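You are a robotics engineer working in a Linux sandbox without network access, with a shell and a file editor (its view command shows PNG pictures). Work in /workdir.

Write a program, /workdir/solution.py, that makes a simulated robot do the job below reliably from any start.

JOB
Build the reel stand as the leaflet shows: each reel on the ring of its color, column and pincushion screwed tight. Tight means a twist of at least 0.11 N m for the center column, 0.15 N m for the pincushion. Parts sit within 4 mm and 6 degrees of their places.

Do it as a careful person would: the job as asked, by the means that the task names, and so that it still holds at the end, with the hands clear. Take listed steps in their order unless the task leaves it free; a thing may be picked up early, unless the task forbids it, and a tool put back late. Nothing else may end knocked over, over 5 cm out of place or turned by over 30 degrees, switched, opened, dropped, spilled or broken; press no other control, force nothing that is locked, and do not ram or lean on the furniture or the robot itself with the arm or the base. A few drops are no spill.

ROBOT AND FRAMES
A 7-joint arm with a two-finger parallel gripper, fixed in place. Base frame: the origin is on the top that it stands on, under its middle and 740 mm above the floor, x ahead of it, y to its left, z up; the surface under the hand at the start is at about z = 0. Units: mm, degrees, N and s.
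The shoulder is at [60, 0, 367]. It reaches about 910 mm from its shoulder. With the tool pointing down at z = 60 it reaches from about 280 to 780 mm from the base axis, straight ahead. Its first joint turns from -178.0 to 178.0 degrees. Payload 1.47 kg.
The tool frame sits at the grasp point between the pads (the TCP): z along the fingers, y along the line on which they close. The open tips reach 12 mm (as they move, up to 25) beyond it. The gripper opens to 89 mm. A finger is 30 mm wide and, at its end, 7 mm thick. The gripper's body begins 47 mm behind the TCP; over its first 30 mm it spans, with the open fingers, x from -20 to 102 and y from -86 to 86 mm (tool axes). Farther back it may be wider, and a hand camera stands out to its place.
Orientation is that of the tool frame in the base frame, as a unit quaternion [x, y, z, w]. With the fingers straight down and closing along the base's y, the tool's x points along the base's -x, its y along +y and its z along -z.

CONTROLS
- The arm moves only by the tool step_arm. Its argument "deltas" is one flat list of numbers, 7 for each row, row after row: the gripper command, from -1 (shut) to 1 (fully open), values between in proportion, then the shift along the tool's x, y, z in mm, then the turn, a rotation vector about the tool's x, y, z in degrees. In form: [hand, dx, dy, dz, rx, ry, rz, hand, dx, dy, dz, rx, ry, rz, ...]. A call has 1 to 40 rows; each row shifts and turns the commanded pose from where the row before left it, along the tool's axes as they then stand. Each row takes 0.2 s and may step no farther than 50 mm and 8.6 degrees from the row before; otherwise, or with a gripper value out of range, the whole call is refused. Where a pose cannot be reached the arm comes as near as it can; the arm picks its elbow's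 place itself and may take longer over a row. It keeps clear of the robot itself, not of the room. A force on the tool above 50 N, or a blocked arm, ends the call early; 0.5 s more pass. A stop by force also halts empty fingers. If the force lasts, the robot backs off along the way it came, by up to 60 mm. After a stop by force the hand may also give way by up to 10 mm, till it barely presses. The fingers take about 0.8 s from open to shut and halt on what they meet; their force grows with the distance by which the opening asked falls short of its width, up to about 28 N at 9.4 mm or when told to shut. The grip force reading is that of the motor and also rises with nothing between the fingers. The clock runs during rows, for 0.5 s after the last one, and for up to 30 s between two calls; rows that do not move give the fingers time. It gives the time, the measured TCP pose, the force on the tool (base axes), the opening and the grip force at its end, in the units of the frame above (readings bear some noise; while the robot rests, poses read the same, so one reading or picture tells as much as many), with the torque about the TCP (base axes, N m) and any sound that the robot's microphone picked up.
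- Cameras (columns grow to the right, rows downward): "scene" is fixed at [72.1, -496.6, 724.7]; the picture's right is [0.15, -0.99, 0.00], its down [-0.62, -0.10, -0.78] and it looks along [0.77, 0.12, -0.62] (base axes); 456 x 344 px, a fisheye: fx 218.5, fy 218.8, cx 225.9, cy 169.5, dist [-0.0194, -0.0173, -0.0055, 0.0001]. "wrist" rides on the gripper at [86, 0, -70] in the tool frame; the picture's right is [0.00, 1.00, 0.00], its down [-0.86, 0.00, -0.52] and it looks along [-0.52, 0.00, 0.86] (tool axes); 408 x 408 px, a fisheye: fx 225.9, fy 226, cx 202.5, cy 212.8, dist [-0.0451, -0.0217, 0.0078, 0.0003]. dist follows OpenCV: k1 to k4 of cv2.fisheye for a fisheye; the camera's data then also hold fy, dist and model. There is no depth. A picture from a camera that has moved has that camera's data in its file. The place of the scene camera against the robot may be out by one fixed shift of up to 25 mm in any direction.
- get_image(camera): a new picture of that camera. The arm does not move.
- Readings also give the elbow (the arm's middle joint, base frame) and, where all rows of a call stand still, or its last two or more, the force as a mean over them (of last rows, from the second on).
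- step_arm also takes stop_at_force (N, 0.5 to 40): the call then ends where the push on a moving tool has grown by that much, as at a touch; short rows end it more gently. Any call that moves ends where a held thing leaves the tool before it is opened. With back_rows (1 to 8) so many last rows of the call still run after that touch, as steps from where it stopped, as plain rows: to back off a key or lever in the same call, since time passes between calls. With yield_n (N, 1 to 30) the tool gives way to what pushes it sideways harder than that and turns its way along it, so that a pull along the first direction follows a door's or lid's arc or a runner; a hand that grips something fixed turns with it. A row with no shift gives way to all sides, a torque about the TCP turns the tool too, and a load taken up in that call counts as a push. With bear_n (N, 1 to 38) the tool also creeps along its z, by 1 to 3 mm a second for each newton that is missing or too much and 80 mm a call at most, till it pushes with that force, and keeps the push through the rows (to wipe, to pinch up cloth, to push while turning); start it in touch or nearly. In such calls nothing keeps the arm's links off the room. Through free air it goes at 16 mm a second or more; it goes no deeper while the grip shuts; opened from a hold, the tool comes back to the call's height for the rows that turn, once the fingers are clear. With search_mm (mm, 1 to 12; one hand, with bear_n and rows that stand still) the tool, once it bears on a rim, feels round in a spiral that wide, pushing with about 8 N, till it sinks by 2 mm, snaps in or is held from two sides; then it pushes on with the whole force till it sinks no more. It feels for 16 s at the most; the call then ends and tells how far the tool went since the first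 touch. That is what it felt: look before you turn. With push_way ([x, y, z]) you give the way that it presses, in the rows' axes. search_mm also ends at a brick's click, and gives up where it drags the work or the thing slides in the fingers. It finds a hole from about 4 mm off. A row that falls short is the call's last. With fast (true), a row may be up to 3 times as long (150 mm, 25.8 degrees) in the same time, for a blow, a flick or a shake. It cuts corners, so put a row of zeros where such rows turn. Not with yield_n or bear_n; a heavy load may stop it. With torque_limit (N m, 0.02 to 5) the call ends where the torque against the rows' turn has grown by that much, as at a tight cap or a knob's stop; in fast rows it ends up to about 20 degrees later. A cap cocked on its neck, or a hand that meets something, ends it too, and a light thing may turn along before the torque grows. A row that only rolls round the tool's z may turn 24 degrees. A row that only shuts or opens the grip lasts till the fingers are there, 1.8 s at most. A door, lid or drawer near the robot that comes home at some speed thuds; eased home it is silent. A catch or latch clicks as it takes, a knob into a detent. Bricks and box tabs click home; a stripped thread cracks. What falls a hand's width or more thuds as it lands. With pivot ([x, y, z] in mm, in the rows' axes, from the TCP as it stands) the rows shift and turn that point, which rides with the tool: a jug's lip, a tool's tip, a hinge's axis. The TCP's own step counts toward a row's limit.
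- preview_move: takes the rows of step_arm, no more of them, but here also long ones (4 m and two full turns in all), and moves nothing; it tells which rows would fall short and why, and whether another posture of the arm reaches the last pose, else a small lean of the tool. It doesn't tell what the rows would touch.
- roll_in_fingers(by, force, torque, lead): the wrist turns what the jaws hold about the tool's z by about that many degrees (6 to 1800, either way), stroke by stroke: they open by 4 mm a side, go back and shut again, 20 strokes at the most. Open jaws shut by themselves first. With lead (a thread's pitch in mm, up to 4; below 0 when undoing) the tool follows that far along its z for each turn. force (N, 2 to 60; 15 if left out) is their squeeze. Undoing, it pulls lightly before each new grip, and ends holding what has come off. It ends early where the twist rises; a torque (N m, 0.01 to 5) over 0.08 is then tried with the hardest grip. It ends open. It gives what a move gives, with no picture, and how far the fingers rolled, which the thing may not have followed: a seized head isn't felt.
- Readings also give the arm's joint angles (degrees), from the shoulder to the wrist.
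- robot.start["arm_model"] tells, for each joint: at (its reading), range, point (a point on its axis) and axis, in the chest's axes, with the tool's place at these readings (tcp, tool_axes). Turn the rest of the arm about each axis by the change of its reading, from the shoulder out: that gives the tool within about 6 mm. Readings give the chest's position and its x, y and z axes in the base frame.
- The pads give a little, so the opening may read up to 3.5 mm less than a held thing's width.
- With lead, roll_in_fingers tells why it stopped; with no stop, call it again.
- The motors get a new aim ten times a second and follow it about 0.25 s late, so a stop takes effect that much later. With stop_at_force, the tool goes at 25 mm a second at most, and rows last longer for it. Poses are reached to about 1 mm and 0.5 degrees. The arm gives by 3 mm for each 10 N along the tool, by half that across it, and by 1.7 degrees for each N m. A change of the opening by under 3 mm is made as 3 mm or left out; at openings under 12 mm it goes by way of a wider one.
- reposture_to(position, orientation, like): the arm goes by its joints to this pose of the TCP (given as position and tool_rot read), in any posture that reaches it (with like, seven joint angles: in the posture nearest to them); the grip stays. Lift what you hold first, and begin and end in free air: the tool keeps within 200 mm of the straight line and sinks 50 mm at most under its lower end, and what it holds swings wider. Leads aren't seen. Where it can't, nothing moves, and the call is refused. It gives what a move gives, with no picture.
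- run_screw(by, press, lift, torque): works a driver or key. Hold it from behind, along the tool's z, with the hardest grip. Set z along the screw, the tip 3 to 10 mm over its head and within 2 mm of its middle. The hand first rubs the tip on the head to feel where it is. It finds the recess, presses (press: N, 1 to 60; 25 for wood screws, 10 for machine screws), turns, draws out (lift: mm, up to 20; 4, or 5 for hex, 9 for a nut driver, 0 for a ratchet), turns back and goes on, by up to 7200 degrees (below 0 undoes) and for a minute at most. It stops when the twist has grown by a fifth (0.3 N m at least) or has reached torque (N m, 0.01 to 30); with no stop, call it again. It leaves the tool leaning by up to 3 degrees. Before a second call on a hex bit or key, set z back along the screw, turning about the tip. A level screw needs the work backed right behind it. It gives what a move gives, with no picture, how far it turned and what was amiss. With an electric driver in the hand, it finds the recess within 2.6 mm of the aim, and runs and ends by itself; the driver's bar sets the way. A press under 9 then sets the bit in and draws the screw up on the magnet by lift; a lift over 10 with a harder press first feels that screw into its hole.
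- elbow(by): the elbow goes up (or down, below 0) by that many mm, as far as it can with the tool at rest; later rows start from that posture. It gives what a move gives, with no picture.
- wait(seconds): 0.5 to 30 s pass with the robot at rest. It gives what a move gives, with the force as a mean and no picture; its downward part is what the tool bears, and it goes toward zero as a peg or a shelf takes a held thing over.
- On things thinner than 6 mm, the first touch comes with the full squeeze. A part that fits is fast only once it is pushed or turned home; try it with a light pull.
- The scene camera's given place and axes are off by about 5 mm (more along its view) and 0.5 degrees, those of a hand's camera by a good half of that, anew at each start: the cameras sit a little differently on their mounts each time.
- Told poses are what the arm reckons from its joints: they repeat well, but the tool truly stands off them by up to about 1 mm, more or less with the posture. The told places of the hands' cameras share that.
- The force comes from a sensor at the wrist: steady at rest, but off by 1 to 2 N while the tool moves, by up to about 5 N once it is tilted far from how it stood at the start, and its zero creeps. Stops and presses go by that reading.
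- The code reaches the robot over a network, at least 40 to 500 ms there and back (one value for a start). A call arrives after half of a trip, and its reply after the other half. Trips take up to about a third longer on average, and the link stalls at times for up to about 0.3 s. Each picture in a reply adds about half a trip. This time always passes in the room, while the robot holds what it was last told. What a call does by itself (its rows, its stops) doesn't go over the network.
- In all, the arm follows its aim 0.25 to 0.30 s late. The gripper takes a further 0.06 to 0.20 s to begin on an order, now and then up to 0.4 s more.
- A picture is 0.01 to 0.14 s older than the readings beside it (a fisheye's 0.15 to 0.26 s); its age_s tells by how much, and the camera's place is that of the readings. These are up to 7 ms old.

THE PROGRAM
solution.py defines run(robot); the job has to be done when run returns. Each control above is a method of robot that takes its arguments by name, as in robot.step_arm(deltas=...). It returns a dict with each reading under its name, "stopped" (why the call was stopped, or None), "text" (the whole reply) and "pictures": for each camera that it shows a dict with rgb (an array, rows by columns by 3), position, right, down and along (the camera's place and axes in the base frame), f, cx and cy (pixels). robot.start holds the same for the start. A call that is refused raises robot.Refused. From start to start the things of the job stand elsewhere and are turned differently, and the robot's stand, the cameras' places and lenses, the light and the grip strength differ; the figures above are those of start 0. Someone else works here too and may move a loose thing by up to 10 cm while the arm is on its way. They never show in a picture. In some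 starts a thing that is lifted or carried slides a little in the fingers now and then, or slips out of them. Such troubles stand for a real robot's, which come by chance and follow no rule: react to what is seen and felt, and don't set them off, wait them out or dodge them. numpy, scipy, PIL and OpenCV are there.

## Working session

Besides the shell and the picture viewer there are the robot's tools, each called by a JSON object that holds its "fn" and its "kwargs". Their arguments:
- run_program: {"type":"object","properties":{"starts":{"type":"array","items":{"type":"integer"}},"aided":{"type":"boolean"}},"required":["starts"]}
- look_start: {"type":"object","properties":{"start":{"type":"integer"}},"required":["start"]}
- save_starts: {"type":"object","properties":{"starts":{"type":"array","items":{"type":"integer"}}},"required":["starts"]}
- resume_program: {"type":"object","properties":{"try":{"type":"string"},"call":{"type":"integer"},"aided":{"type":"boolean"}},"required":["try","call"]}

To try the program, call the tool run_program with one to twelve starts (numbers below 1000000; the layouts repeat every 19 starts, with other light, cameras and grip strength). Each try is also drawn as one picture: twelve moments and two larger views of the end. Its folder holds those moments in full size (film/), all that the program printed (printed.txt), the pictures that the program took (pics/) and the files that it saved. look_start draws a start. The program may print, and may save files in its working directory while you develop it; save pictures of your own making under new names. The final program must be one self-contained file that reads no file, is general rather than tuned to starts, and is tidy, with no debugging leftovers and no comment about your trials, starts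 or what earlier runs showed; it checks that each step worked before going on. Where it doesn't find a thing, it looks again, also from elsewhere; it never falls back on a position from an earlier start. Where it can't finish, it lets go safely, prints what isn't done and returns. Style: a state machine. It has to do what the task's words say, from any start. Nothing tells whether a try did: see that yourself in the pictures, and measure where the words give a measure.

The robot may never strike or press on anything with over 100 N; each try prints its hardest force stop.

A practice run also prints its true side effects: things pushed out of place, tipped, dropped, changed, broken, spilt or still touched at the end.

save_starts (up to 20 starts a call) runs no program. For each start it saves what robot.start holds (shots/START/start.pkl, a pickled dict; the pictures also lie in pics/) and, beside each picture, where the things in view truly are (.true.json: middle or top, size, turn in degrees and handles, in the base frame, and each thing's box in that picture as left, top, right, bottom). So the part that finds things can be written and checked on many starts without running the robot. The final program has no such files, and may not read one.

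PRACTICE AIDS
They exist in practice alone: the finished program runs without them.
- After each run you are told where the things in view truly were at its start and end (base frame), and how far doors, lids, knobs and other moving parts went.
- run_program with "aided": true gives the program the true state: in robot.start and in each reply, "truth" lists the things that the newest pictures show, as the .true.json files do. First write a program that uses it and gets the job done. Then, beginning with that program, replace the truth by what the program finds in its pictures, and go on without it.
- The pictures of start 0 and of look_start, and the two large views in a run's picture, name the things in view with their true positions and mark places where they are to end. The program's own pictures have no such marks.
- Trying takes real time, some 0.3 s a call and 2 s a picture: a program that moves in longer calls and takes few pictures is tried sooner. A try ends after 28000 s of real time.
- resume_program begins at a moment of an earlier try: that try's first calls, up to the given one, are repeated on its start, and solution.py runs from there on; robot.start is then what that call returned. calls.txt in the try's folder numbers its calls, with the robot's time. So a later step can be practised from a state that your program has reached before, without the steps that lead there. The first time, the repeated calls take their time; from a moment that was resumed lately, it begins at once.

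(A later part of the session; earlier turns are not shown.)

```bash
cd /workdir && cat src/a_head.py src/b_arm.py src/c_view.py
```

```text
"""Builds the reel stand with a 7-joint arm and its wrist camera.

The program is a state machine (class Job). Each round it looks at the stand, takes the first
step of the leaflet that is not done, finds and fetches that part, fits it, and checks the result.
Parts are found by fitting their outlines to pictures from several sides.
Units are mm, degrees, N and N m; the table top is z = 0.
"""
import cv2
import numpy as np
from scipy.optimize import least_squares
from scipy.spatial.transform import Rotation

UP = np.array([0.0, 0.0, 1.0])
CAMERA = np.array([86.0, 0.0, -70.0])       # wrist camera in the tool frame
CAMERA_FRAME = np.array([[0, 1, 0], [-0.857, 0, -0.515], [-0.515, 0, 0.857]]).T
SIGHT = np.array([-0.47, 0.0, 0.883])       # its clearest line of sight, tool frame
SHOULDER = np.array([60.0, 0.0, 367.0])
FOLDED = 176.0                              # the elbow is not bent further than this
OPEN = 88.8                                 # widest opening of the fingers
CRUISE = 105.0                              # hand and load travel above this height
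HIGH = 285.0                                # above all that stands on the table


class Trouble(Exception):
    """A step did not work out and may be tried again."""


# ---------------------------------------------------------------- geometry

def length(v):
    return np.linalg.norm(v, axis=-1)


def unit(v):
    v = np.asarray(v, float)
    return v / (length(v)[..., None] + 1e-12)


def heading(degrees):
    a = np.radians(degrees)
    return np.stack([np.cos(a), np.sin(a), 0 * a], -1)


def bearing(v):
    return np.degrees(np.arctan2(v[..., 1], v[..., 0]))


def angle(a, b):
    return np.degrees(np.arccos(np.clip((unit(a) * unit(b)).sum(-1), -1, 1)))


def turn(vector):
    """Rotation matrix of a rotation vector in degrees."""
    return Rotation.from_rotvec(vector, degrees=True).as_matrix()


def turn_between(a, b):
    """Rotation vector, in the axes of a, that takes frame a to frame b."""
    return Rotation.from_matrix(np.swapaxes(a, -1, -2) @ b).as_rotvec(degrees=True)


def tipped(axis):
    """The least rotation that takes the vertical to this axis."""
    return turn(unit(np.cross(UP, axis) + [1e-9, 0, 0]) * angle(UP, axis)[..., None])


def tool_frame(yaw, lean):
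    """Fingers down with the camera toward yaw, then leaned so that the camera rises."""
    return turn(np.multiply.outer(yaw, UP)) @ np.diag([1.0, -1, -1]) @ turn(np.multiply.outer(lean, [0, 1.0, 0]))


def combos(*axes):
    """All combinations of the given values, one per row."""
    return np.stack(np.meshgrid(*axes, indexing="ij"), -1).reshape(-1, len(axes)).astype(float)


def tip_reach(opening):
    """How far the finger tips reach beyond the TCP."""
    return np.sqrt(55.0 ** 2 - (35.5 - (OPEN - opening) / 2) ** 2) - 30.0


def hand_blocks(opening):
    """The hand as boxes in the tool frame: low and high corner of each, the fingers first."""
    half, tip = opening / 2, tip_reach(opening)
    blocks = []
    for side in (-1, 1):
        for x, inner, outer, back, front in ((15, half, half + 7, tip - 14, tip),
                                             (15, half, half + 12, tip - 39, tip - 14),
                                             (14, half + 1, half + 27, tip - 60, tip - 39),
                                             (19, 20, max(half + 42, 62), -90, tip - 60)):
            blocks.append(((-x, min(side * inner, side * outer), back), (x, max(side * inner, side * outer), front)))
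    return np.array(blocks + [((-20, -50, -77), (20, 50, -47)), ((-38, -54, -190), (38, 54, -72)),
                              ((66, -20, -100), (104, 20, -58)), ((38, -9, -180), (96, 9, -100)),
                              ((-76, -24, -140), (-38, 24, -85))], float)


def block_points(block, spacing):
    """Points on the faces of a box."""
    points = combos(*(np.linspace(a, b, int((b - a) / spacing) + 2) for a, b in block.T))
    return points[((points == block[0]) | (points == block[1])).any(1)]


# ---------------------------------------------------------------- the arm

class Chain:
    """Kinematics of the arm, for many poses at once."""

    def __init__(self, model):
        points = np.array([*model["point"], model["tcp"]], float)
        axes, tool = unit(model["axis"]), np.array(model["tool_axes"], float).T
        for j, reading in enumerate(model["at"]):
            back = turn(-reading * axes[j])
            points[j + 1:] = (points[j + 1:] - points[j]) @ back.T + points[j]
            axes[j + 1:], tool = axes[j + 1:] @ back.T, back @ tool
        self.points, self.axes = points + SHOULDER * UP, axes
        self.tool = Rotation.from_matrix(tool).as_matrix()
        self.low, self.high = np.array(model["range"], float).T + np.outer([1, -1], [8, 8, 8, 0, 8, 8, 8])

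    def forward(self, joints):
        """Joint points (the TCP last), joint axes and tool frame."""
        frame, points, axes = np.eye(3)[None], [np.tile(self.points[0], (len(joints), 1))], []
        for j, axis in enumerate(self.axes):
            frame = frame @ turn(joints[:, j, None] * axis)
            axes.append(frame @ axis)
            points.append(points[-1] + frame @ (self.points[j + 1] - self.points[j]))
        return np.stack(points, 1), np.stack(axes, 1), frame @ self.tool

    def step_toward(self, joints, places, frames, weights, free, drift=0.0):
        """One step of the free joints toward the poses. Weights tell how much a miss counts: along x, y and z,
        about them, and in the fold of the elbow. Returns the new joint angles and the misses."""
        points, axes, reached = self.forward(joints)
        fold = np.minimum(FOLDED - joints[:, 3:4], 0)
        miss = np.hstack([places - points[:, 7], turn_between(np.eye(3), frames @ reached.swapaxes(1, 2)), fold]) * weights
        slope = np.concatenate([np.radians(np.cross(axes, points[:, 7:] - points[:, :7])), axes,
                                (fold[..., None] < 0) * np.eye(7)[:, 3:4]], 2) * np.outer(free, weights)
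        drift = (2 - joints) * drift
        rest = miss - (drift[:, None] @ slope)[:, 0]
        step = drift + (slope @ np.linalg.solve(slope.swapaxes(1, 2) @ slope + 1e-3 * np.eye(7), rest[..., None]))[..., 0]
        return np.clip(joints + step / np.maximum(1, abs(step).max(1, keepdims=True) / 20), self.low, self.high), miss

    def inverse(self, places, frames, joints=None):
        """Joint angles near the given ones, or else with the elbow up, and whether they reach the poses.
        Where the elbow would fold too far, it swings out to the side."""
        fresh = joints is None
        if fresh:
            joints = np.tile([0.0, 15, 0, 125, 0, 40, 0], (len(places), 1))
            joints[:, 0] = bearing(places - 250 * frames[:, :, 2] - SHOULDER)
            joints[:, 6] = (joints[:, 0] - bearing(frames[:, :, 1]) + 90) % 360 - 180
        for remaining in range(28 if fresh else 14, 0, -1):
            drift = np.array([0, 0, 0.3, 0, 0.1, 0, 0]) * (fresh and remaining > 6)
            joints, miss = self.step_toward(joints, places, frames, [0.2, 0.2, 0.2, 1, 1, 1, 0.5], np.ones(7), drift)
        return joints, (length(miss[:, :6]) < 0.3) & (joints[:, 3] < FOLDED + 3.5)

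    def raised(self, joints, height):
        """These postures with the tool lifted to a height. It may tilt for that, but the wrist never flips over."""
        points, _, frames = self.forward(joints)
        places = np.maximum(points[:, 7], [-np.inf, -np.inf, height])
        for _ in range(8):
            joints = self.step_toward(joints, places, frames, [0.6, 0.6, 2, 1, 1, 1, 6], [1, 1, 0, 1, 0, 1, 0])[0]
        return joints


class Arm:
    """Moves the tool, and keeps track of the commanded pose that the rows build on."""

    def __init__(self, robot):
        self.robot, self.chain, self.hand = robot, Chain(robot.start["arm_model"]), 1.0
        self.read(robot.start)

    def read(self, reply, aim=None):
        self.place, self.frame = np.array(reply["position"], float), Rotation.from_quat(reply["tool_rot"]).as_matrix()
        self.joints, self.width = np.array(reply["joint angles"], float), reply["width"]
        self.force, self.twist = np.array(reply["contact_force"], float), self.frame[:, 2] @ reply["wrist_torque"]
        self.stopped, self.aim = reply["stopped"], (self.place, self.frame)
        if aim is not None and not self.stopped and self.near(*aim):
            self.aim = (aim[0] + 0.3 * (self.place - aim[0]), aim[1] @ turn(0.3 * turn_between(aim[1], self.frame)))

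    def near(self, place, frame):
        return length(place - self.place) < 2.5 and length(turn_between(frame, self.frame)) < 1.5

    def follow(self, poses, step=35.0, swing=8.0, **options):
        """Runs straight from pose to pose; true if nothing stopped the tool."""
        rows, (place, frame) = [], self.aim
        for goal, goal_frame in poses:
            spin = turn_between(frame, goal_frame)
            count = int(max(length(goal - place) / step, length(spin) / swing)) + 1
            shift = (goal - place) / count
            for _ in range(count):
                row = [self.hand, *(shift @ frame), *(spin / count)]
                place, frame = place + shift, frame @ turn(spin / count)
                rows.append((row, (place, frame)))
        for first in range(0, len(rows), 40):
            batch = rows[first:first + 40]
            self.read(self.robot.step_arm(deltas=[float(x) for row, _ in batch for x in row], **options), batch[-1][1])
            if self.stopped or length(self.place - batch[-1][1][0]) > 25:
                return False
        return True

    def move(self, place, frame=None, step=35.0):
        """A straight move through free air."""
        frame = self.aim[1] if frame is None else frame
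        for _ in range(3):
            self.follow([(place, frame)], step)
            if self.stopped:
                raise Trouble(f"the arm was stopped ({self.stopped})")
            if self.near(place, frame):
                return
        raise Trouble("the arm does not reach its goal")

    def rise(self, height, step=35.0):
        """Goes straight up to a height, or as near to it as the joints allow."""
        if height > self.place[2] + 2:
            self.follow([(self.aim[0] + (height - self.place[2]) * UP, self.aim[1])], step)
            if self.stopped:
                raise Trouble(f"the arm was stopped ({self.stopped})")

    def feel(self, place, force=3.0, step=2.0, frame=None):
        """A slow straight move that ends at a touch; true if it touched."""
        return not self.follow([(place, self.aim[1] if frame is None else frame)], step, stop_at_force=force)

    def swing(self, postures):
        """Goes from posture to posture with all joints turning evenly. After a stop it goes back one leg."""
        for posture in postures:
            before = self.joints
            self.take(posture)
            if reason := self.stopped:
                self.take(before)
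                raise Trouble(f"the arm was stopped ({reason})")

    def take(self, posture):
        """Goes to a posture by the joints or, where that is refused, along a straight line."""
        points, _, frames = self.chain.forward(posture[None])
        place, frame = points[0, 7], frames[0]
        try:
            self.read(self.robot.reposture_to(position=place.tolist(), like=posture.tolist(),
                                              orientation=Rotation.from_matrix(frame).as_quat().tolist()), (place, frame))
        except self.robot.Refused:
            start = self.aim
            self.follow([(place, frame)])
            if self.stopped or abs(self.joints - posture)[:4].max() > 20:
                self.follow([start])
                raise Trouble("the arm finds no way there")

    def rest(self, rows=1):
        self.read(self.robot.step_arm(deltas=[self.hand, 0, 0, 0, 0, 0, 0] * rows), self.aim)

    def grip(self, opening):
        self.hand = float(np.clip(2 * opening / OPEN - 1, -1, 1))
        self.rest(1)
        self.rest(2)


# ---------------------------------------------------------------- pictures

RED, GREEN, BLUE, BRASS, BROWN, PALE, DARK, WHITE, TABLE, PAPER = range(1, 11)


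def sample(image, pixels):
    """Values of an image at pixel positions of any array shape; zero outside it."""
    flat = pixels.reshape(-1, 2)
    padded = np.zeros((len(flat) // 1024 + 1, 1024, 2), np.float32)
    padded.reshape(-1, 2)[:len(flat)] = flat
    values = cv2.remap(image, padded, None, cv2.INTER_LINEAR)
    return values.reshape(-1, *image.shape[2:])[:len(flat)].reshape(pixels.shape[:-1] + image.shape[2:])


def blur(image, sigma):
    return cv2.GaussianBlur(image, (0, 0), sigma)


def ramp(value, zero, one):
    return np.clip((value - zero) / (one - zero), 0, 1)


class View:
    """One picture of the wrist camera: its geometry, its colour tones and its edges."""

    def __init__(self, picture, opening, mount):
        self.told = np.array(picture["position"], float)
        self.told_frame = Rotation.from_matrix(np.array([picture[k] for k in ("right", "down", "along")]).T).as_matrix()
        self.focal, self.middle = np.array([picture["f"], picture["fy"]]), np.array([picture["cx"], picture["cy"]])
        self.bend = [*picture["dist"][::-1], 1.0]
        self.rgb = picture["rgb"].astype(np.float32)
        self.remount(mount)
        self.usable = self.unblocked(opening, mount)
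        smooth = blur(self.rgb, 0.8)
        grey = smooth.mean(2, keepdims=True)
        smooth, level = grey + 2 * (smooth - grey), blur(grey, 3)[..., None] + 12
        self.slope_x, self.slope_y = (np.gradient(smooth, axis=k) / level for k in (1, 0))
        xx, yy, xy = ((a * b).mean(2) for a, b in ((self.slope_x,) * 2, (self.slope_y,) * 2, (self.slope_x, self.slope_y)))
        self.grain = np.dstack([xx - yy, 2 * xy]) * (self.usable / (xx + yy + 0.035 ** 2))[..., None]
        self.soft_grain, self.tones = blur(self.grain, 1.0), self.find_tones()

    def find_tones(self):
        """How well each pixel matches each tone, with the table top as the white balance."""
        logs = np.log(blur(self.rgb, 0.6) + 4)
        u, v, grey = logs[..., 0] - logs[..., 1] - 0.135, logs[..., 2] - logs[..., 1] + 0.24, np.exp(logs.mean(2))
        table = (np.hypot(u, v) < 0.1) & (self.usable > 0)
        blue = logs[..., 2] - np.log(130)
        if table.sum() > 3000:
            u, v, blue = (layer - np.median(layer[table]) for layer in (u, v, blue))
        red, brass = ramp(u + v / 2, 0.26, 0.42), ramp(-u - v, 0.05, 0.25) * ramp(u, -0.1, 0)
        glare = ramp(self.rgb[..., 0], 238, 250) * ramp(v, 0.19, 0.15)
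        tones = {RED: red, GREEN: ramp(u, -0.1, -0.28) * ramp(v, 0.12, 0) * (1 - glare), BLUE: ramp(v - u / 2, 0.34, 0.46),
                 BRASS: brass, BROWN: ramp(u, 0.01, 0.08) * (1 - red) * (1 - brass), DARK: ramp(grey / blur(grey, 4), 0.8, 0.5),
                 PALE: np.maximum(ramp(np.hypot(u - 0.07, (v + 0.1) / 1.6), 0.17, 0.09), glare),
                 TABLE: np.maximum(ramp(np.hypot(u, v / 1.4), 0.12, 0.08), glare),
                 PAPER: np.maximum(ramp(np.hypot(u + 0.1, v - 0.2), 0.15, 0.1), ramp(self.rgb[..., 2], 220, 235)) * ramp(blue, -0.12, 0),
                 WHITE: ramp(np.hypot(u + 0.1, v - 0.2), 0.15, 0.08) * ramp(grey, 50, 85) * (1 - glare)}
        return {tone: (match * self.usable).astype(np.float32) for tone, match in tones.items()}

    def remount(self, mount):
        """Corrects the told pose by the camera's shift and turn on its mount."""
        self.eye, self.frame = self.told + self.told_frame @ mount[:3], self.told_frame @ turn(mount[3:])

    def offsets(self):
        return (np.dstack(np.indices(self.rgb.shape[:2])[::-1]) - self.middle) / self.focal

    def unblocked(self, opening, mount):
        """Where the picture shows neither the hand nor the rim of the lens."""
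        mask = (length(self.offsets()) < 1.02).astype(np.float32)
        for block in hand_blocks(opening)[:10]:
            rays = ((block_points(block, 10) - CAMERA) @ CAMERA_FRAME - mount[:3]) @ turn(mount[3:])
            cv2.fillConvexPoly(mask, cv2.convexHull(self.lens(rays).round().astype(np.int32)), 0.0)
        return cv2.erode(mask, np.ones((5, 5)), borderValue=0)

    def cut_out(self, screens):
        """Makes the view blind where it shows one of these boxes."""
        offsets, thetas = self.offsets(), np.linspace(0, 1.4, 50)
        theta = np.interp(length(offsets), thetas * np.polyval(self.bend, thetas ** 2), thetas)[..., None]
        far = self.eye + 1500 * np.dstack([unit(offsets) * np.sin(theta), np.cos(theta)]) @ self.frame.T
        hidden = cv2.dilate(np.any([screen.hides(far, self.eye) for screen in screens], 0).astype(np.uint8), np.ones((3, 3)))
        for layer in (self.usable, self.grain, self.soft_grain, *self.tones.values()):
            layer[hidden > 0] = 0
        return self

    def pixels(self, points):
        return self.lens((points - self.eye) @ self.frame)

    def lens(self, rays):
        off = np.hypot(rays[..., 0], rays[..., 1]) + 1e-9
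        theta = np.minimum(np.arctan2(off, rays[..., 2]), 1.4)
        return rays[..., :2] * (theta * np.polyval(self.bend, theta ** 2) / off)[..., None] * self.focal + self.middle

    def shows(self, points):
        return sample(self.usable, self.pixels(points)) > 0.9

    def trace(self, points, tangents):
        """Pixels of points on a curve, and the curve's normals in the picture."""
        pixels = self.pixels(points)
        return pixels, unit(self.pixels(points + 0.1 * tangents) - pixels)[..., ::-1] * [1, -1]

    def pixel_rates(self, points):
        """How the pixels of these points move for a step along x, y and z."""
        return self.pixels(points[..., None, :] + 0.5 * np.eye(3)) - self.pixels(points[..., None, :] - 0.5 * np.eye(3))

    def nearest_edges(self, pixels, normals, reach):
        """Offsets along the normals to the edges near these pixels, and a weight for each."""
        steps = np.arange(-reach - 2, reach + 2.1, 0.5)
        spots = pixels[:, None] + steps[:, None] * normals[:, None]
        sx, sy, nx, ny = sample(self.slope_x, spots), sample(self.slope_y, spots), *normals.T[:, :, None, None]
        across, along = length(sx * nx + sy * ny), length(sx * ny - sy * nx)
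        strength = np.maximum(across - 0.7 * along, 0) * sample(self.usable, spots)
        crest = (across >= np.roll(across, 1, 1)) & (across >= np.roll(across, -1, 1)) & (abs(steps) <= reach)
        best = (crest * np.sqrt(strength) * np.exp(-(steps / reach) ** 2)).argmax(1)[:, None]
        peak = np.take_along_axis(strength * crest, best, 1)
        hump = np.maximum(strength - 0.6 * peak, 0) * (abs(steps - steps[best]) < 1.6) + 1e-9
        return (hump * steps).sum(1) / hump.sum(1), peak[:, 0] ** 2 / (peak[:, 0] ** 2 + 0.07 ** 2)
```

```bash
cd /workdir && cat src/d_shape.py src/e_parts.py src/f_find.py
```

```text
# ---------------------------------------------------------------- shapes

class Shape:
    """A turned part. Its profile runs from the middle of the bottom to the middle of the top, as rows of
    radius, height and the tone of the face that begins there. Discs are flat marks: x, y, height, radius, tone.
    The cue is the spot that shows best: tone, place and size. Rests are the ways it may lie: tilt, number of
    directions and heights of what it may lie on. A match above sure needs no second guess. Fold tells how often
    its marks repeat in one turn."""

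    def __init__(self, name, profile, cue, rests, sure, discs=(), fold=0):
        self.name, self.cue, self.rests, self.sure, self.fold = name, cue, rests, sure, fold
        corners, tones = np.array([row[:2] for row in profile], float), [row[2] for row in profile]
        self.corners, (self.radius, self.height) = corners, corners.max(0)
        runs = np.diff(corners, axis=0)
        normals = unit(runs[:, ::-1] * [1, -1])
        rims, sides, spots = [], [], []
        for k, (radius, height) in enumerate(corners[:-1]):
            if radius > 0:
                ways = self.around(radius)
                sharp = angle(normals[k - 1], normals[k]) > 50 or tones[k - 1] != tones[k]
                rims += [(radius * w + height * UP, np.cross(UP, w), *(n[0] * w + n[1] * UP for n in normals[k - 1:k + 1]),
                          sharp * UP) for w in ways]
            count = int(abs(runs[k, 1]) / 3.5)
            sides += [(*(corners[k] + runs[k] * (i + 0.5) / count), *normals[k]) for i in range(count)]
            count = int(length(runs[k]) / 9) + 1
            for r, h in corners[k] + np.outer((np.arange(count) + 0.5) / count, runs[k]) if tones[k] else ():
                spots += [(r * w + h * UP, normals[k, 0] * w + normals[k, 1] * UP, tones[k]) for w in self.around(r / 2.5)]
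        for x, y, height, radius, tone in discs:
            centre = np.array([x, y, height])
            rims += [(centre + radius * w, np.cross(UP, w), UP, UP, UP) for w in self.around(radius)]
            spots += [(centre + share * radius * w, UP, tone) for w in self.around(radius / 2.5) for share in (0.5, 0.87) if tone]
        self.rims, self.sides = np.array(rims), np.array(sides).reshape(-1, 4)
        self.spots, self.spot_tones = np.array([s[:2] for s in spots]), np.array([s[2] for s in spots])
        section = np.vstack([corners, corners[::-1] * [-1, 1]]).astype(np.float32)
        self.gaps = np.array([[-cv2.pointPolygonTest(section, (r, h), True) for r in np.arange(0, self.radius + 20, 0.5)]
                              for h in np.arange(-20, self.height + 20, 0.5)], np.float32)

    @staticmethod
    def around(radius):
        return heading(np.linspace(0, 360, int(np.clip(1.8 * radius, 10, 60)), endpoint=False))

    def gap(self, points):
        """Distance of points (own frame) from the surface, below zero inside."""
        at = np.stack([np.hypot(points[..., 0], points[..., 1]), points[..., 2] + 20], -1)
        near = np.clip(at, 0, (np.array(self.gaps.shape[::-1]) - 1.01) / 2)
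        return sample(self.gaps, 2 * near) + length(at - near)

    def outline(self, eye):
        """Points and tangents of the edges that face an eye (all in the own frame)."""
        points, tangents, before, after, sharp = self.rims.swapaxes(0, 1)
        first, second = (((eye - points) * n).sum(1) > 0 for n in (before, after))
        keep = (first != second) | (first & (sharp[:, 2] > 0))
        points, tangents = [points[keep]], [tangents[keep]]
        r, h, outward, upward = self.sides.T
        cosine = (r - upward * (eye[2] - h) / outward) / (np.hypot(*eye[:2]) + 1e-9)
        r, h, outward, upward, cosine = np.c_[self.sides, cosine][abs(cosine) < 1].T[..., None]
        for side in (-1, 1):
            ways = heading(bearing(eye) + side * np.degrees(np.arccos(cosine[:, 0])))
            points.append(r * ways + h * UP)
            tangents.append(outward * UP - upward * ways)
        return np.vstack(points), np.vstack(tangents)


class Body:
    """A shape at a pose: place is the middle of its bottom, the frame's z its axis."""

    def __init__(self, shape, place, frame=np.eye(3)):
        self.shape, self.place, self.frame, self.axis = shape, np.array(place, float), frame, frame[:, 2]
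        self.middle, self.top = self.at(shape.height / 2), self.at(shape.height)
        self.tilt, self.reach = angle(self.axis, UP), np.hypot(shape.radius, shape.height / 2)
        self.lowest = self.place[2] + (shape.corners @ [-np.hypot(*self.axis[:2]), self.axis[2]]).min()

    def at(self, height):
        return self.place + height * self.axis

    def moved(self, shift, spin=np.zeros(3)):
        frame = turn(spin) @ self.frame
        return Body(self.shape, self.middle + shift - self.shape.height / 2 * frame[:, 2], frame)

    def within(self, place, frame):
        """This body's pose in the axes of another frame."""
        return Body(self.shape, (self.place - place) @ frame, frame.T @ self.frame)

    def carried(self, place, frame):
        """The reverse of within."""
        return Body(self.shape, place + frame @ self.place, frame @ self.frame)

    def gap(self, points):
        return self.shape.gap((points - self.place) @ self.frame)

    def hides(self, points, eye):
        """Which points this body covers as seen from an eye."""
        rays, reach = unit(eye - points), self.reach
        closest = ((self.middle - points) * rays).sum(1)
        hidden = (length(points + closest[:, None] * rays - self.middle) < reach) & (closest > -reach)
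        steps = np.maximum(closest[hidden, None] - reach, 1.0) + np.arange(0, 2 * reach, 3.0)
        hidden[hidden] = (self.gap(points[hidden, None] + steps[..., None] * rays[hidden, None]) < -0.3).any(1)
        return hidden

    def in_sight(self, view, points, others):
        keep = view.shows(points)
        for body in (self, *others):
            keep[keep] = ~body.hides(points[keep], view.eye)
        return keep

    def outline(self, view, others=()):
        """Points and tangents of the edges that a view should show."""
        points, tangents = (p @ self.frame.T for p in self.shape.outline((view.eye - self.place) @ self.frame))
        keep = self.in_sight(view, points + self.place, others)
        return points[keep] + self.place, tangents[keep]

    def surface(self, view, others=()):
        """Points and tones of the faces that a view should show."""
        points, normals = self.shape.spots.swapaxes(0, 1) @ self.frame.T
        points = points + self.place
        keep = (unit(view.eye - points) * normals).sum(1) > 0.25
        keep[keep] = self.in_sight(view, points[keep], others)
        return points[keep], self.shape.spot_tones[keep]


class Stand:
    """The foot and the parts on it, seen and moved as one body."""

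    def __init__(self, parts):
        self.parts, self.foot, self.shape, self.middle = parts, parts[0], parts[0].shape, parts[0].middle

    def moved(self, shift, spin=np.zeros(3)):
        rotation = turn(spin)
        return Stand([Body(p.shape, self.middle + shift + rotation @ (p.place - self.middle), rotation @ p.frame)
                      for p in self.parts])

    def gather(self, method, view, others):
        found = [method(p, view, [b for b in (*self.parts, *others) if b is not p]) for p in self.parts]
        return [np.concatenate(column) for column in zip(*found)]

    def outline(self, view, others=()):
        return self.gather(Body.outline, view, others)

    def surface(self, view, others=()):
        return self.gather(Body.surface, view, others)


def fit(body, views, slack, others=(), reaches=(5, 3, 2, 2), axes=np.eye(3)):
    """Shifts and turns a body till its outline lies on the edges in the views. Slack tells how far it may
    well go: three shifts and three turns, along the given axes."""
    start, total, scale = body, np.zeros(6), np.kron(np.eye(2), axes) * slack
    for reach in reaches if views else ():
        rates, offsets, weights = [], [], []
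        for view in views:
            points, tangents = body.outline(view, others)
            pixels, normals = view.trace(points, tangents)
            offset, weight = view.nearest_edges(pixels, normals, reach)
            rate = (view.pixel_rates(points) * normals[:, None]).sum(2)
            rates.append(np.hstack([rate, np.radians(np.cross(points - body.middle, rate))]) @ scale)
            offsets.append(offset)
            weights.append(weight)
        rates, offsets, weights, step = np.vstack(rates), np.hstack(offsets), np.hstack(weights), np.zeros(6)
        for width in (reach, reach / 2, reach / 3, reach / 4):
            trust = rates.T * weights / (1 + ((offsets - rates @ step) / width) ** 2)
            step = np.linalg.solve(trust @ rates + np.eye(6), trust @ offsets - total)
        total += step
        body = start.moved(*(scale @ total).reshape(2, 3))
    return body


def calibrate(foot, views, mount):
    """Finds how the camera sits on its mount, and the foot's pose, from views of the foot from several sides."""
    for reach in (9, 6, 3, 2):
        edges = []
        for view in views:
            points, tangents = foot.outline(view)
            flat = (points[:, 2] > foot.top[2] - 0.5) & (length(points - foot.top) < 70)
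            pixels, normals = view.trace(points[flat], tangents[flat])
            offset, weight = view.nearest_edges(pixels, normals, reach)
            edges.append((points[flat] - foot.place, pixels + offset[:, None] * normals, normals * weight[:, None]))

        def misses(x):
            found = [x[:6] / [4, 4, 4, 1, 1, 1]]
            for view, (points, pixels, normals) in zip(views, edges):
                view.remount(x[:6])
                found.append(((view.pixels(foot.place + [*x[6:8], 0] + points @ turn(x[8] * UP).T) - pixels) * normals).sum(1))
            return np.hstack(found)

        x = least_squares(misses, np.r_[mount, 0, 0, 0], loss="soft_l1", f_scale=reach / 6, diff_step=None).x
        mount, foot, error = x[:6], foot.moved([*x[6:8], 0], x[8] * UP), np.median(abs(misses(x)))
    return mount, foot, error


# ---------------------------------------------------------------- the parts

RINGS = {GREEN: 41 * heading(0), RED: 41 * heading(120), BLUE: 41 * heading(240)}       # in the foot's frame
PEG = 65 * heading(180)
DECK = 26.2                                 # height of the foot's top
LEVELS = (0, 8, DECK)                       # table, board, foot

FOOT = Shape("foot", [(0, 0, 0), (83, 0, 0), (86, 4, 0), (84, 13, 0), (78.5, DECK, 0), (0, DECK, 0)],
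             (GREEN, RINGS[GREEN] + DECK * UP, 12), [(0, 48, [0])], 0.8,
             [(*at[:2], DECK, 22.4, tone) for tone, at in RINGS.items()], fold=1)
COLUMN = Shape("centre column", [(0, 0, BROWN), (12.9, 0, BROWN), (12.9, 13, BROWN), (11.6, 16, BROWN), (12.4, 22, BROWN),
                                 (12, 47, BROWN), (11, 54, BROWN), (12.9, 57.5, BROWN), (12.9, 61.5, BROWN),
                                 (3.3, 61.5, BRASS), (3.3, 90, BRASS), (0, 90, 0)],
               (BRASS, 76 * UP, 4), [(90, 40, LEVELS), (0, 1, LEVELS), (78, 30, [0]), (101, 30, [0])], 0.7)
ROD = Shape("rod", [(0, 0, BRASS), (2, 0, BRASS), (3, 2, BRASS), (3, 85, BRASS), (2, 87, BRASS), (0, 87, 0)],
            (BRASS, 44 * UP, 3), [(0, 1, [9]), (90, 60, LEVELS), (83, 60, [0]), (70, 60, [0])], 0.42)
REELS = {tone: Shape(f"{name} reel", [(0, 0, DARK), (5.1, 0, PALE), (17.2, 0, 0), (17.2, 3.5, 0), (16.4, 3.5, tone),
                                      (16.4, 42.5, 0), (17.2, 42.5, 0), (17.2, 46, PALE), (5.1, 46, DARK), (0, 46, 0)],
                     (tone, 23 * UP, 9), [(0, 1, LEVELS), (90, 24, LEVELS), (15, 8, [0]), (35, 12, [0]), (55, 16, [0]), (76, 20, [0])], 0.75)
         for tone, name in ((GREEN, "green"), (RED, "red"), (BLUE, "blue"))}
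THIMBLE = Shape("thimble", [(0, 0, 0), (9.8, 0, 0), (9, 3, 0), (7.7, 18, WHITE), (5.5, 21, WHITE), (0, 22, 0)],
                (WHITE, 20 * UP, 4), [(0, 1, LEVELS), (96, 16, LEVELS), (22, 8, [0]), (180, 1, LEVELS)], 0.63)
PLATE = Shape("top plate", [(0, 0, BROWN), (52.3, 0, BROWN), (52.3, 6, BROWN), (16.7, 6, BROWN), (16.7, 18, BROWN),
                            (4.4, 18, DARK), (0, 18, 0)],
              (DARK, 6 * UP, 3), [(0, 8, (17, 8, 0)), (12, 12, (0, 8)), (25, 16, (0, 8))], 0.75,
              [(*at[:2], 6, 4.4, 0) for at in RINGS.values()], fold=3)
CUSHION = Shape("pincushion", [(0, 0, DARK), (3.8, 0, BROWN), (15, 0, BROWN), (26.3, 7.6, BROWN), (25.8, 17.5, RED),
                               (27.5, 22.5, RED), (27.5, 29.5, RED), (22.3, 38.3, RED), (5.8, 44.4, GREEN), (0, 45, 0)],
                (RED, 28 * UP, 14), [(0, 1, LEVELS)] + [(tilt, 18, (0, 8)) for tilt in (15, 34, 60, 85, 120, 160)] + [(180, 1, LEVELS)], 0.8)


class Step:
    """One part of the leaflet and how it is put on. Its bottom meets the stand at the height entry and ends at
    the height home, over spot. It is gripped at one of the heights grips, where it is width wide, with the hand
    leaning against its axis by lean at most. Its hole is felt for in steps of play. A screwed part rests on its thread at the height rest; it needs the
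    twist tight, and is twisted up to firm, so that it is at the end of its thread."""

    def __init__(self, name, shape, spot, entry, home, grips, width, lean, play, rest=None, lead=0.0, tight=0.0, firm=0.0):
        self.name, self.shape, self.spot, self.entry, self.home = name, shape, spot, entry, home
        self.grips, self.width, self.lean, self.play = grips, width, lean, play
        self.rest, self.lead, self.tight, self.firm = rest or home, lead, tight, firm
        self.failures, self.pickups, self.twist = 0, 0, 0.0


def leaflet_steps():
    middle = np.zeros(3)
    return [Step("centre column", COLUMN, middle, 41, DECK, (52, 42, 32), 25.5, 0, 1.4, rest=30, lead=1.5, tight=0.11, firm=0.36),
            *(Step(f"rod for the {REELS[tone].name}", ROD, at, DECK, 10, (72, 80, 58, 44), 6.1, 90, 1.5) for tone, at in RINGS.items()),
            *(Step(REELS[tone].name, REELS[tone], at, 97, DECK, (40, 30, 48), 33.4, 30, 2.2) for tone, at in RINGS.items()),
            Step("thimble", THIMBLE, PEG, 41, DECK, (30, 22), 17.9, 45, 3.0),
            Step("top plate", PLATE, middle, 116, 86, (32.5,), 33.8, 0, 1.4),
            Step("pincushion", CUSHION, middle, 116, 104, (28, 20), 55.1, 0, 1.4, rest=111.5, lead=1.25, tight=0.15, firm=0.28)]


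# ---------------------------------------------------------------- finding things

SLIDING = [4, 4, 0.01, 0.003, 0.003, 4]     # slack of a thing that stands flat


def agreement(views, tone, points):
    """The share of the views that show this tone at these points."""
    total, seen = 0, 0.5
    for view in views:
        pixels = view.pixels(points)
        total, seen = total + sample(view.tones[tone], pixels), seen + sample(view.usable, pixels)
    return total / seen


def floor_plan(centre, reach, step):
    """A square grid of points on the table."""
    span = np.arange(-reach, reach + 1, step)
    return combos(centre[0] + span, centre[1] + span, [0]).reshape(len(span), len(span), 3)


def edge_match(body, views, others=(), shifts=np.zeros((1, 3))):
    """How well the edges in the views follow a body's outline, up to 1, for each of some small shifts."""
    total, count = np.zeros(len(shifts)), 12
    for view in views:
        points, tangents = body.outline(view, others)
        pixels, normals = view.trace(points, tangents)
        doubled = np.stack([normals[:, 0] ** 2 - normals[:, 1] ** 2, 2 * normals.prod(1)], 1)
        grain = sample(view.soft_grain, pixels + np.tensordot(shifts, view.pixel_rates(points), (1, 1)))
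        total, count = total + (grain * doubled).sum((1, 2)), count + len(pixels)
    return total / count


def match(body, views, others=(), shifts=np.zeros((1, 3))):
    """How well the views show a body's edges and colours, from 0 to about 1, for each of some small shifts."""
    tones = {}
    for view in views:
        points, expected = body.surface(view, others)
        pixels = view.pixels(points) + np.tensordot(shifts, view.pixel_rates(points), (1, 1))
        for tone in set(expected):
            tones.setdefault(tone, []).append(sample(view.tones[tone], pixels[:, expected == tone]))
    shares = {tone: np.hstack(found).mean(1) for tone, found in tones.items()}
    colour = (shares.get(body.shape.cue[0], 0) + np.mean(list(shares.values()) or [0], 0)) / 2
    return 0.75 * edge_match(body, views, others, shifts) + 0.45 * colour


def best_views(views, point, count):
    return sorted((v for v in views if v.shows(point)), key=lambda v: length(v.eye - point))[:count]


def on_bare_top(views, points):
    """How well the views agree that these points lie on the table or on a board."""
    return np.minimum(1, agreement(views, TABLE, points) + agreement(views, BROWN, points))


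def seeds(shape, views, centre, reach, others):
    """Places where the views agree on the shape's cue, the best first."""
    tone, spot, size = shape.cue
    step = 3 if size < 6 else 6
    plan = floor_plan(centre, reach, step)
    ground = 0.2 + blur(on_bare_top(views, plan + 4 * UP), (shape.radius + 15) / step) ** 2
    levels = {round((level + spot[2] * np.cos(np.radians(tilt)) + 0.8 * shape.radius * np.sin(np.radians(tilt))) / 8) * 8
              for tilt, _, supports in shape.rests for level in supports}
    found = []
    for level in levels:
        share = agreement(views, tone, plan + level * UP)
        peaks = (blur(share, size / step * 0.7) - blur(share, size / step * 3)) * ground
        if shape is PLATE:
            holes = cv2.dilate(peaks, np.ones((2, 2)))
            peaks = blur(np.max([np.min([np.roll(holes, (-41 / step * heading(spin + k)[:2]).round().astype(int), (0, 1))
                                         for k in (0, 120, 240)], 0) for spin in range(0, 120, 5)], 0), 0.8)
        for i, j in np.argwhere((peaks == cv2.dilate(peaks, np.ones((5, 5)))) & (peaks > 0.02)):
            found.append((peaks[i, j], plan[i, j] + level * UP))
    places = []
    for _, place in sorted(found, key=lambda f: -f[0])[:300]:
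        if all(length((place - p)[:2]) > 10 for p in places) and all(body.gap(place) > 2 for body in others):
            places.append(place)
    return places


def settle(body, views, others=()):
    """Fits a body that is roughly placed. One that stands upright keeps its height."""
    if body.shape is PLATE:
        body = max((body.moved(0, spin * body.axis) for spin in range(0, 120, 6)), key=lambda b: match(b, views, others)[0])
    for _ in range(2):
        body = fit(body, views, SLIDING if body.tilt < 0.5 and body.shape is not ROD else [4, 4, 2, 4, 4, 4], others)
    return body


def seat_in_fingers(part, view, place, frame, others):
    """The pose of a held part, which may have slid or turned. A turn about its own axis or a slide downward is
    readily believed; any other change has to match much better."""
    slides = combos(np.arange(-9, 9.1, 1.5), [0], np.arange(-15, 24.1, 1.5)) @ frame.T
    spins = [spin * part.axis for spin in (np.arange(-16, 17, 2) if part.shape.fold else [0])]
    swings = [side * swing * frame[:, 1] for swing in (*range(3, 24, 3), *range(24, 61, 6)) for side in (-1, 1)]
    turned = [part.moved((turn(spin) - np.eye(3)) @ (part.middle - place - 10 * frame[:, 2]), spin) for spin in spins + swings]
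    swung = np.arange(len(turned))[:, None] >= len(spins)
    moved = swung | (length(slides) > 1.6)
    odd = swung | moved & (np.minimum(angle(slides, -UP), angle(slides, frame[:, 2])) > 14)
    scores = np.array([match(body, [view], others, slides) for body in turned])
    scores -= 0.002 * (length(slides) + length(np.array(spins + swings))[:, None]) * (1 + odd) + 0.04 * slides.any(1)
    scores -= odd * (0.03 + 0.012 * abs(slides @ unit(part.middle - view.eye)))
    slid = (scores - 0.08 - 0.15 * odd)[moved].max() > max(scores[~moved].max(), 0.15)
    k, j = np.unravel_index(np.where(moved == slid, scores, -1).argmax(), scores.shape)
    part = turned[k].moved(slides[j])
    if slid:
        return fit(part, [view], [0.3, 0.1, 0.4, 0.1, 0.3, 1], others, (3, 2, 2), frame)
    return fit(part, [view], [0.1, 0.1, 0.03, 0.02, 0.05, 1], others, (3, 2, 2), frame) if part.shape.fold else part


def search(shape, seed, views, others, rests):
    """The pose of a shape that best explains the views, with its cue near the seed, and its score."""
    span = np.arange(-12, 12.1, 3 if shape.radius > 5 else 2)
    tried = []
    for tilt, count, supports in rests:
        for yaw in np.arange(count) * 360 / count / (shape.fold if shape.fold and not tilt else 1):
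            frame = turn(yaw * UP) @ turn([0, tilt, 0])
            body = Body(shape, seed - frame @ shape.cue[1], frame)
            body = body.moved(-body.lowest * UP)
            for levels in [supports] if count > 1 else np.reshape(supports, (-1, 1)):
                shifts = combos(span, span, levels)
                scores = match(body, views, shifts=shifts)
                tried.append((scores.max() + 0.03 * (not tilt), body.moved(shifts[scores.argmax()])))
    fitted = []
    for _, body in sorted(tried, key=lambda t: -t[0])[:3]:
        if body.tilt > 60:
            slides = np.outer(np.linspace(-0.5, 0.5, 31) * shape.height, body.axis * [1, 1, 0])
            body = body.moved(slides[match(body, views, others, slides).argmax()])
        body = settle(body, views, others)
        around = body.middle * [1, 1, 0] + 4 * UP + (shape.radius + 22) * heading(np.arange(0, 360, 15))
        doubt = (body.lowest < -5) + 0.02 * (body.tilt > 3) + 0.3 * ramp(on_bare_top(views, around).mean(), 0.4, 0.1)
        if shape is THIMBLE:
            doubt += agreement(views, WHITE, body.middle * [1, 1, 0] + 4 * UP + 22 * heading(np.arange(0, 360, 15))).mean()
        fitted.append((match(body, views, others)[0] - doubt, body))
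    return max(fitted, key=lambda f: f[0])


def find(shape, views, centre, reach, others=(), wanted=1):
    """The best matches of a shape within reach of a centre, with their scores. Its usual way to lie is tried first."""
    places, found = seeds(shape, views, centre, reach, others)[:4 + 3 * wanted], []
    for rests in (shape.rests[:1], shape.rests):
        for seed in places:
            sure = [body for score, body in found if score > shape.sure]
            if len(sure) < wanted and all(body.gap(seed) > 8 for body in sure) and best_views(views, seed, 1):
                score, body = search(shape, seed, best_views(views, seed, 4), others, rests)
                if all(other.gap(body.middle) > 0 for other in others):
                    found.append((score, body))
    found.sort(key=lambda f: -f[0])
    return [f for k, f in enumerate(found) if all(f[1].gap(better.middle) > 3 for _, better in found[:k])]
```

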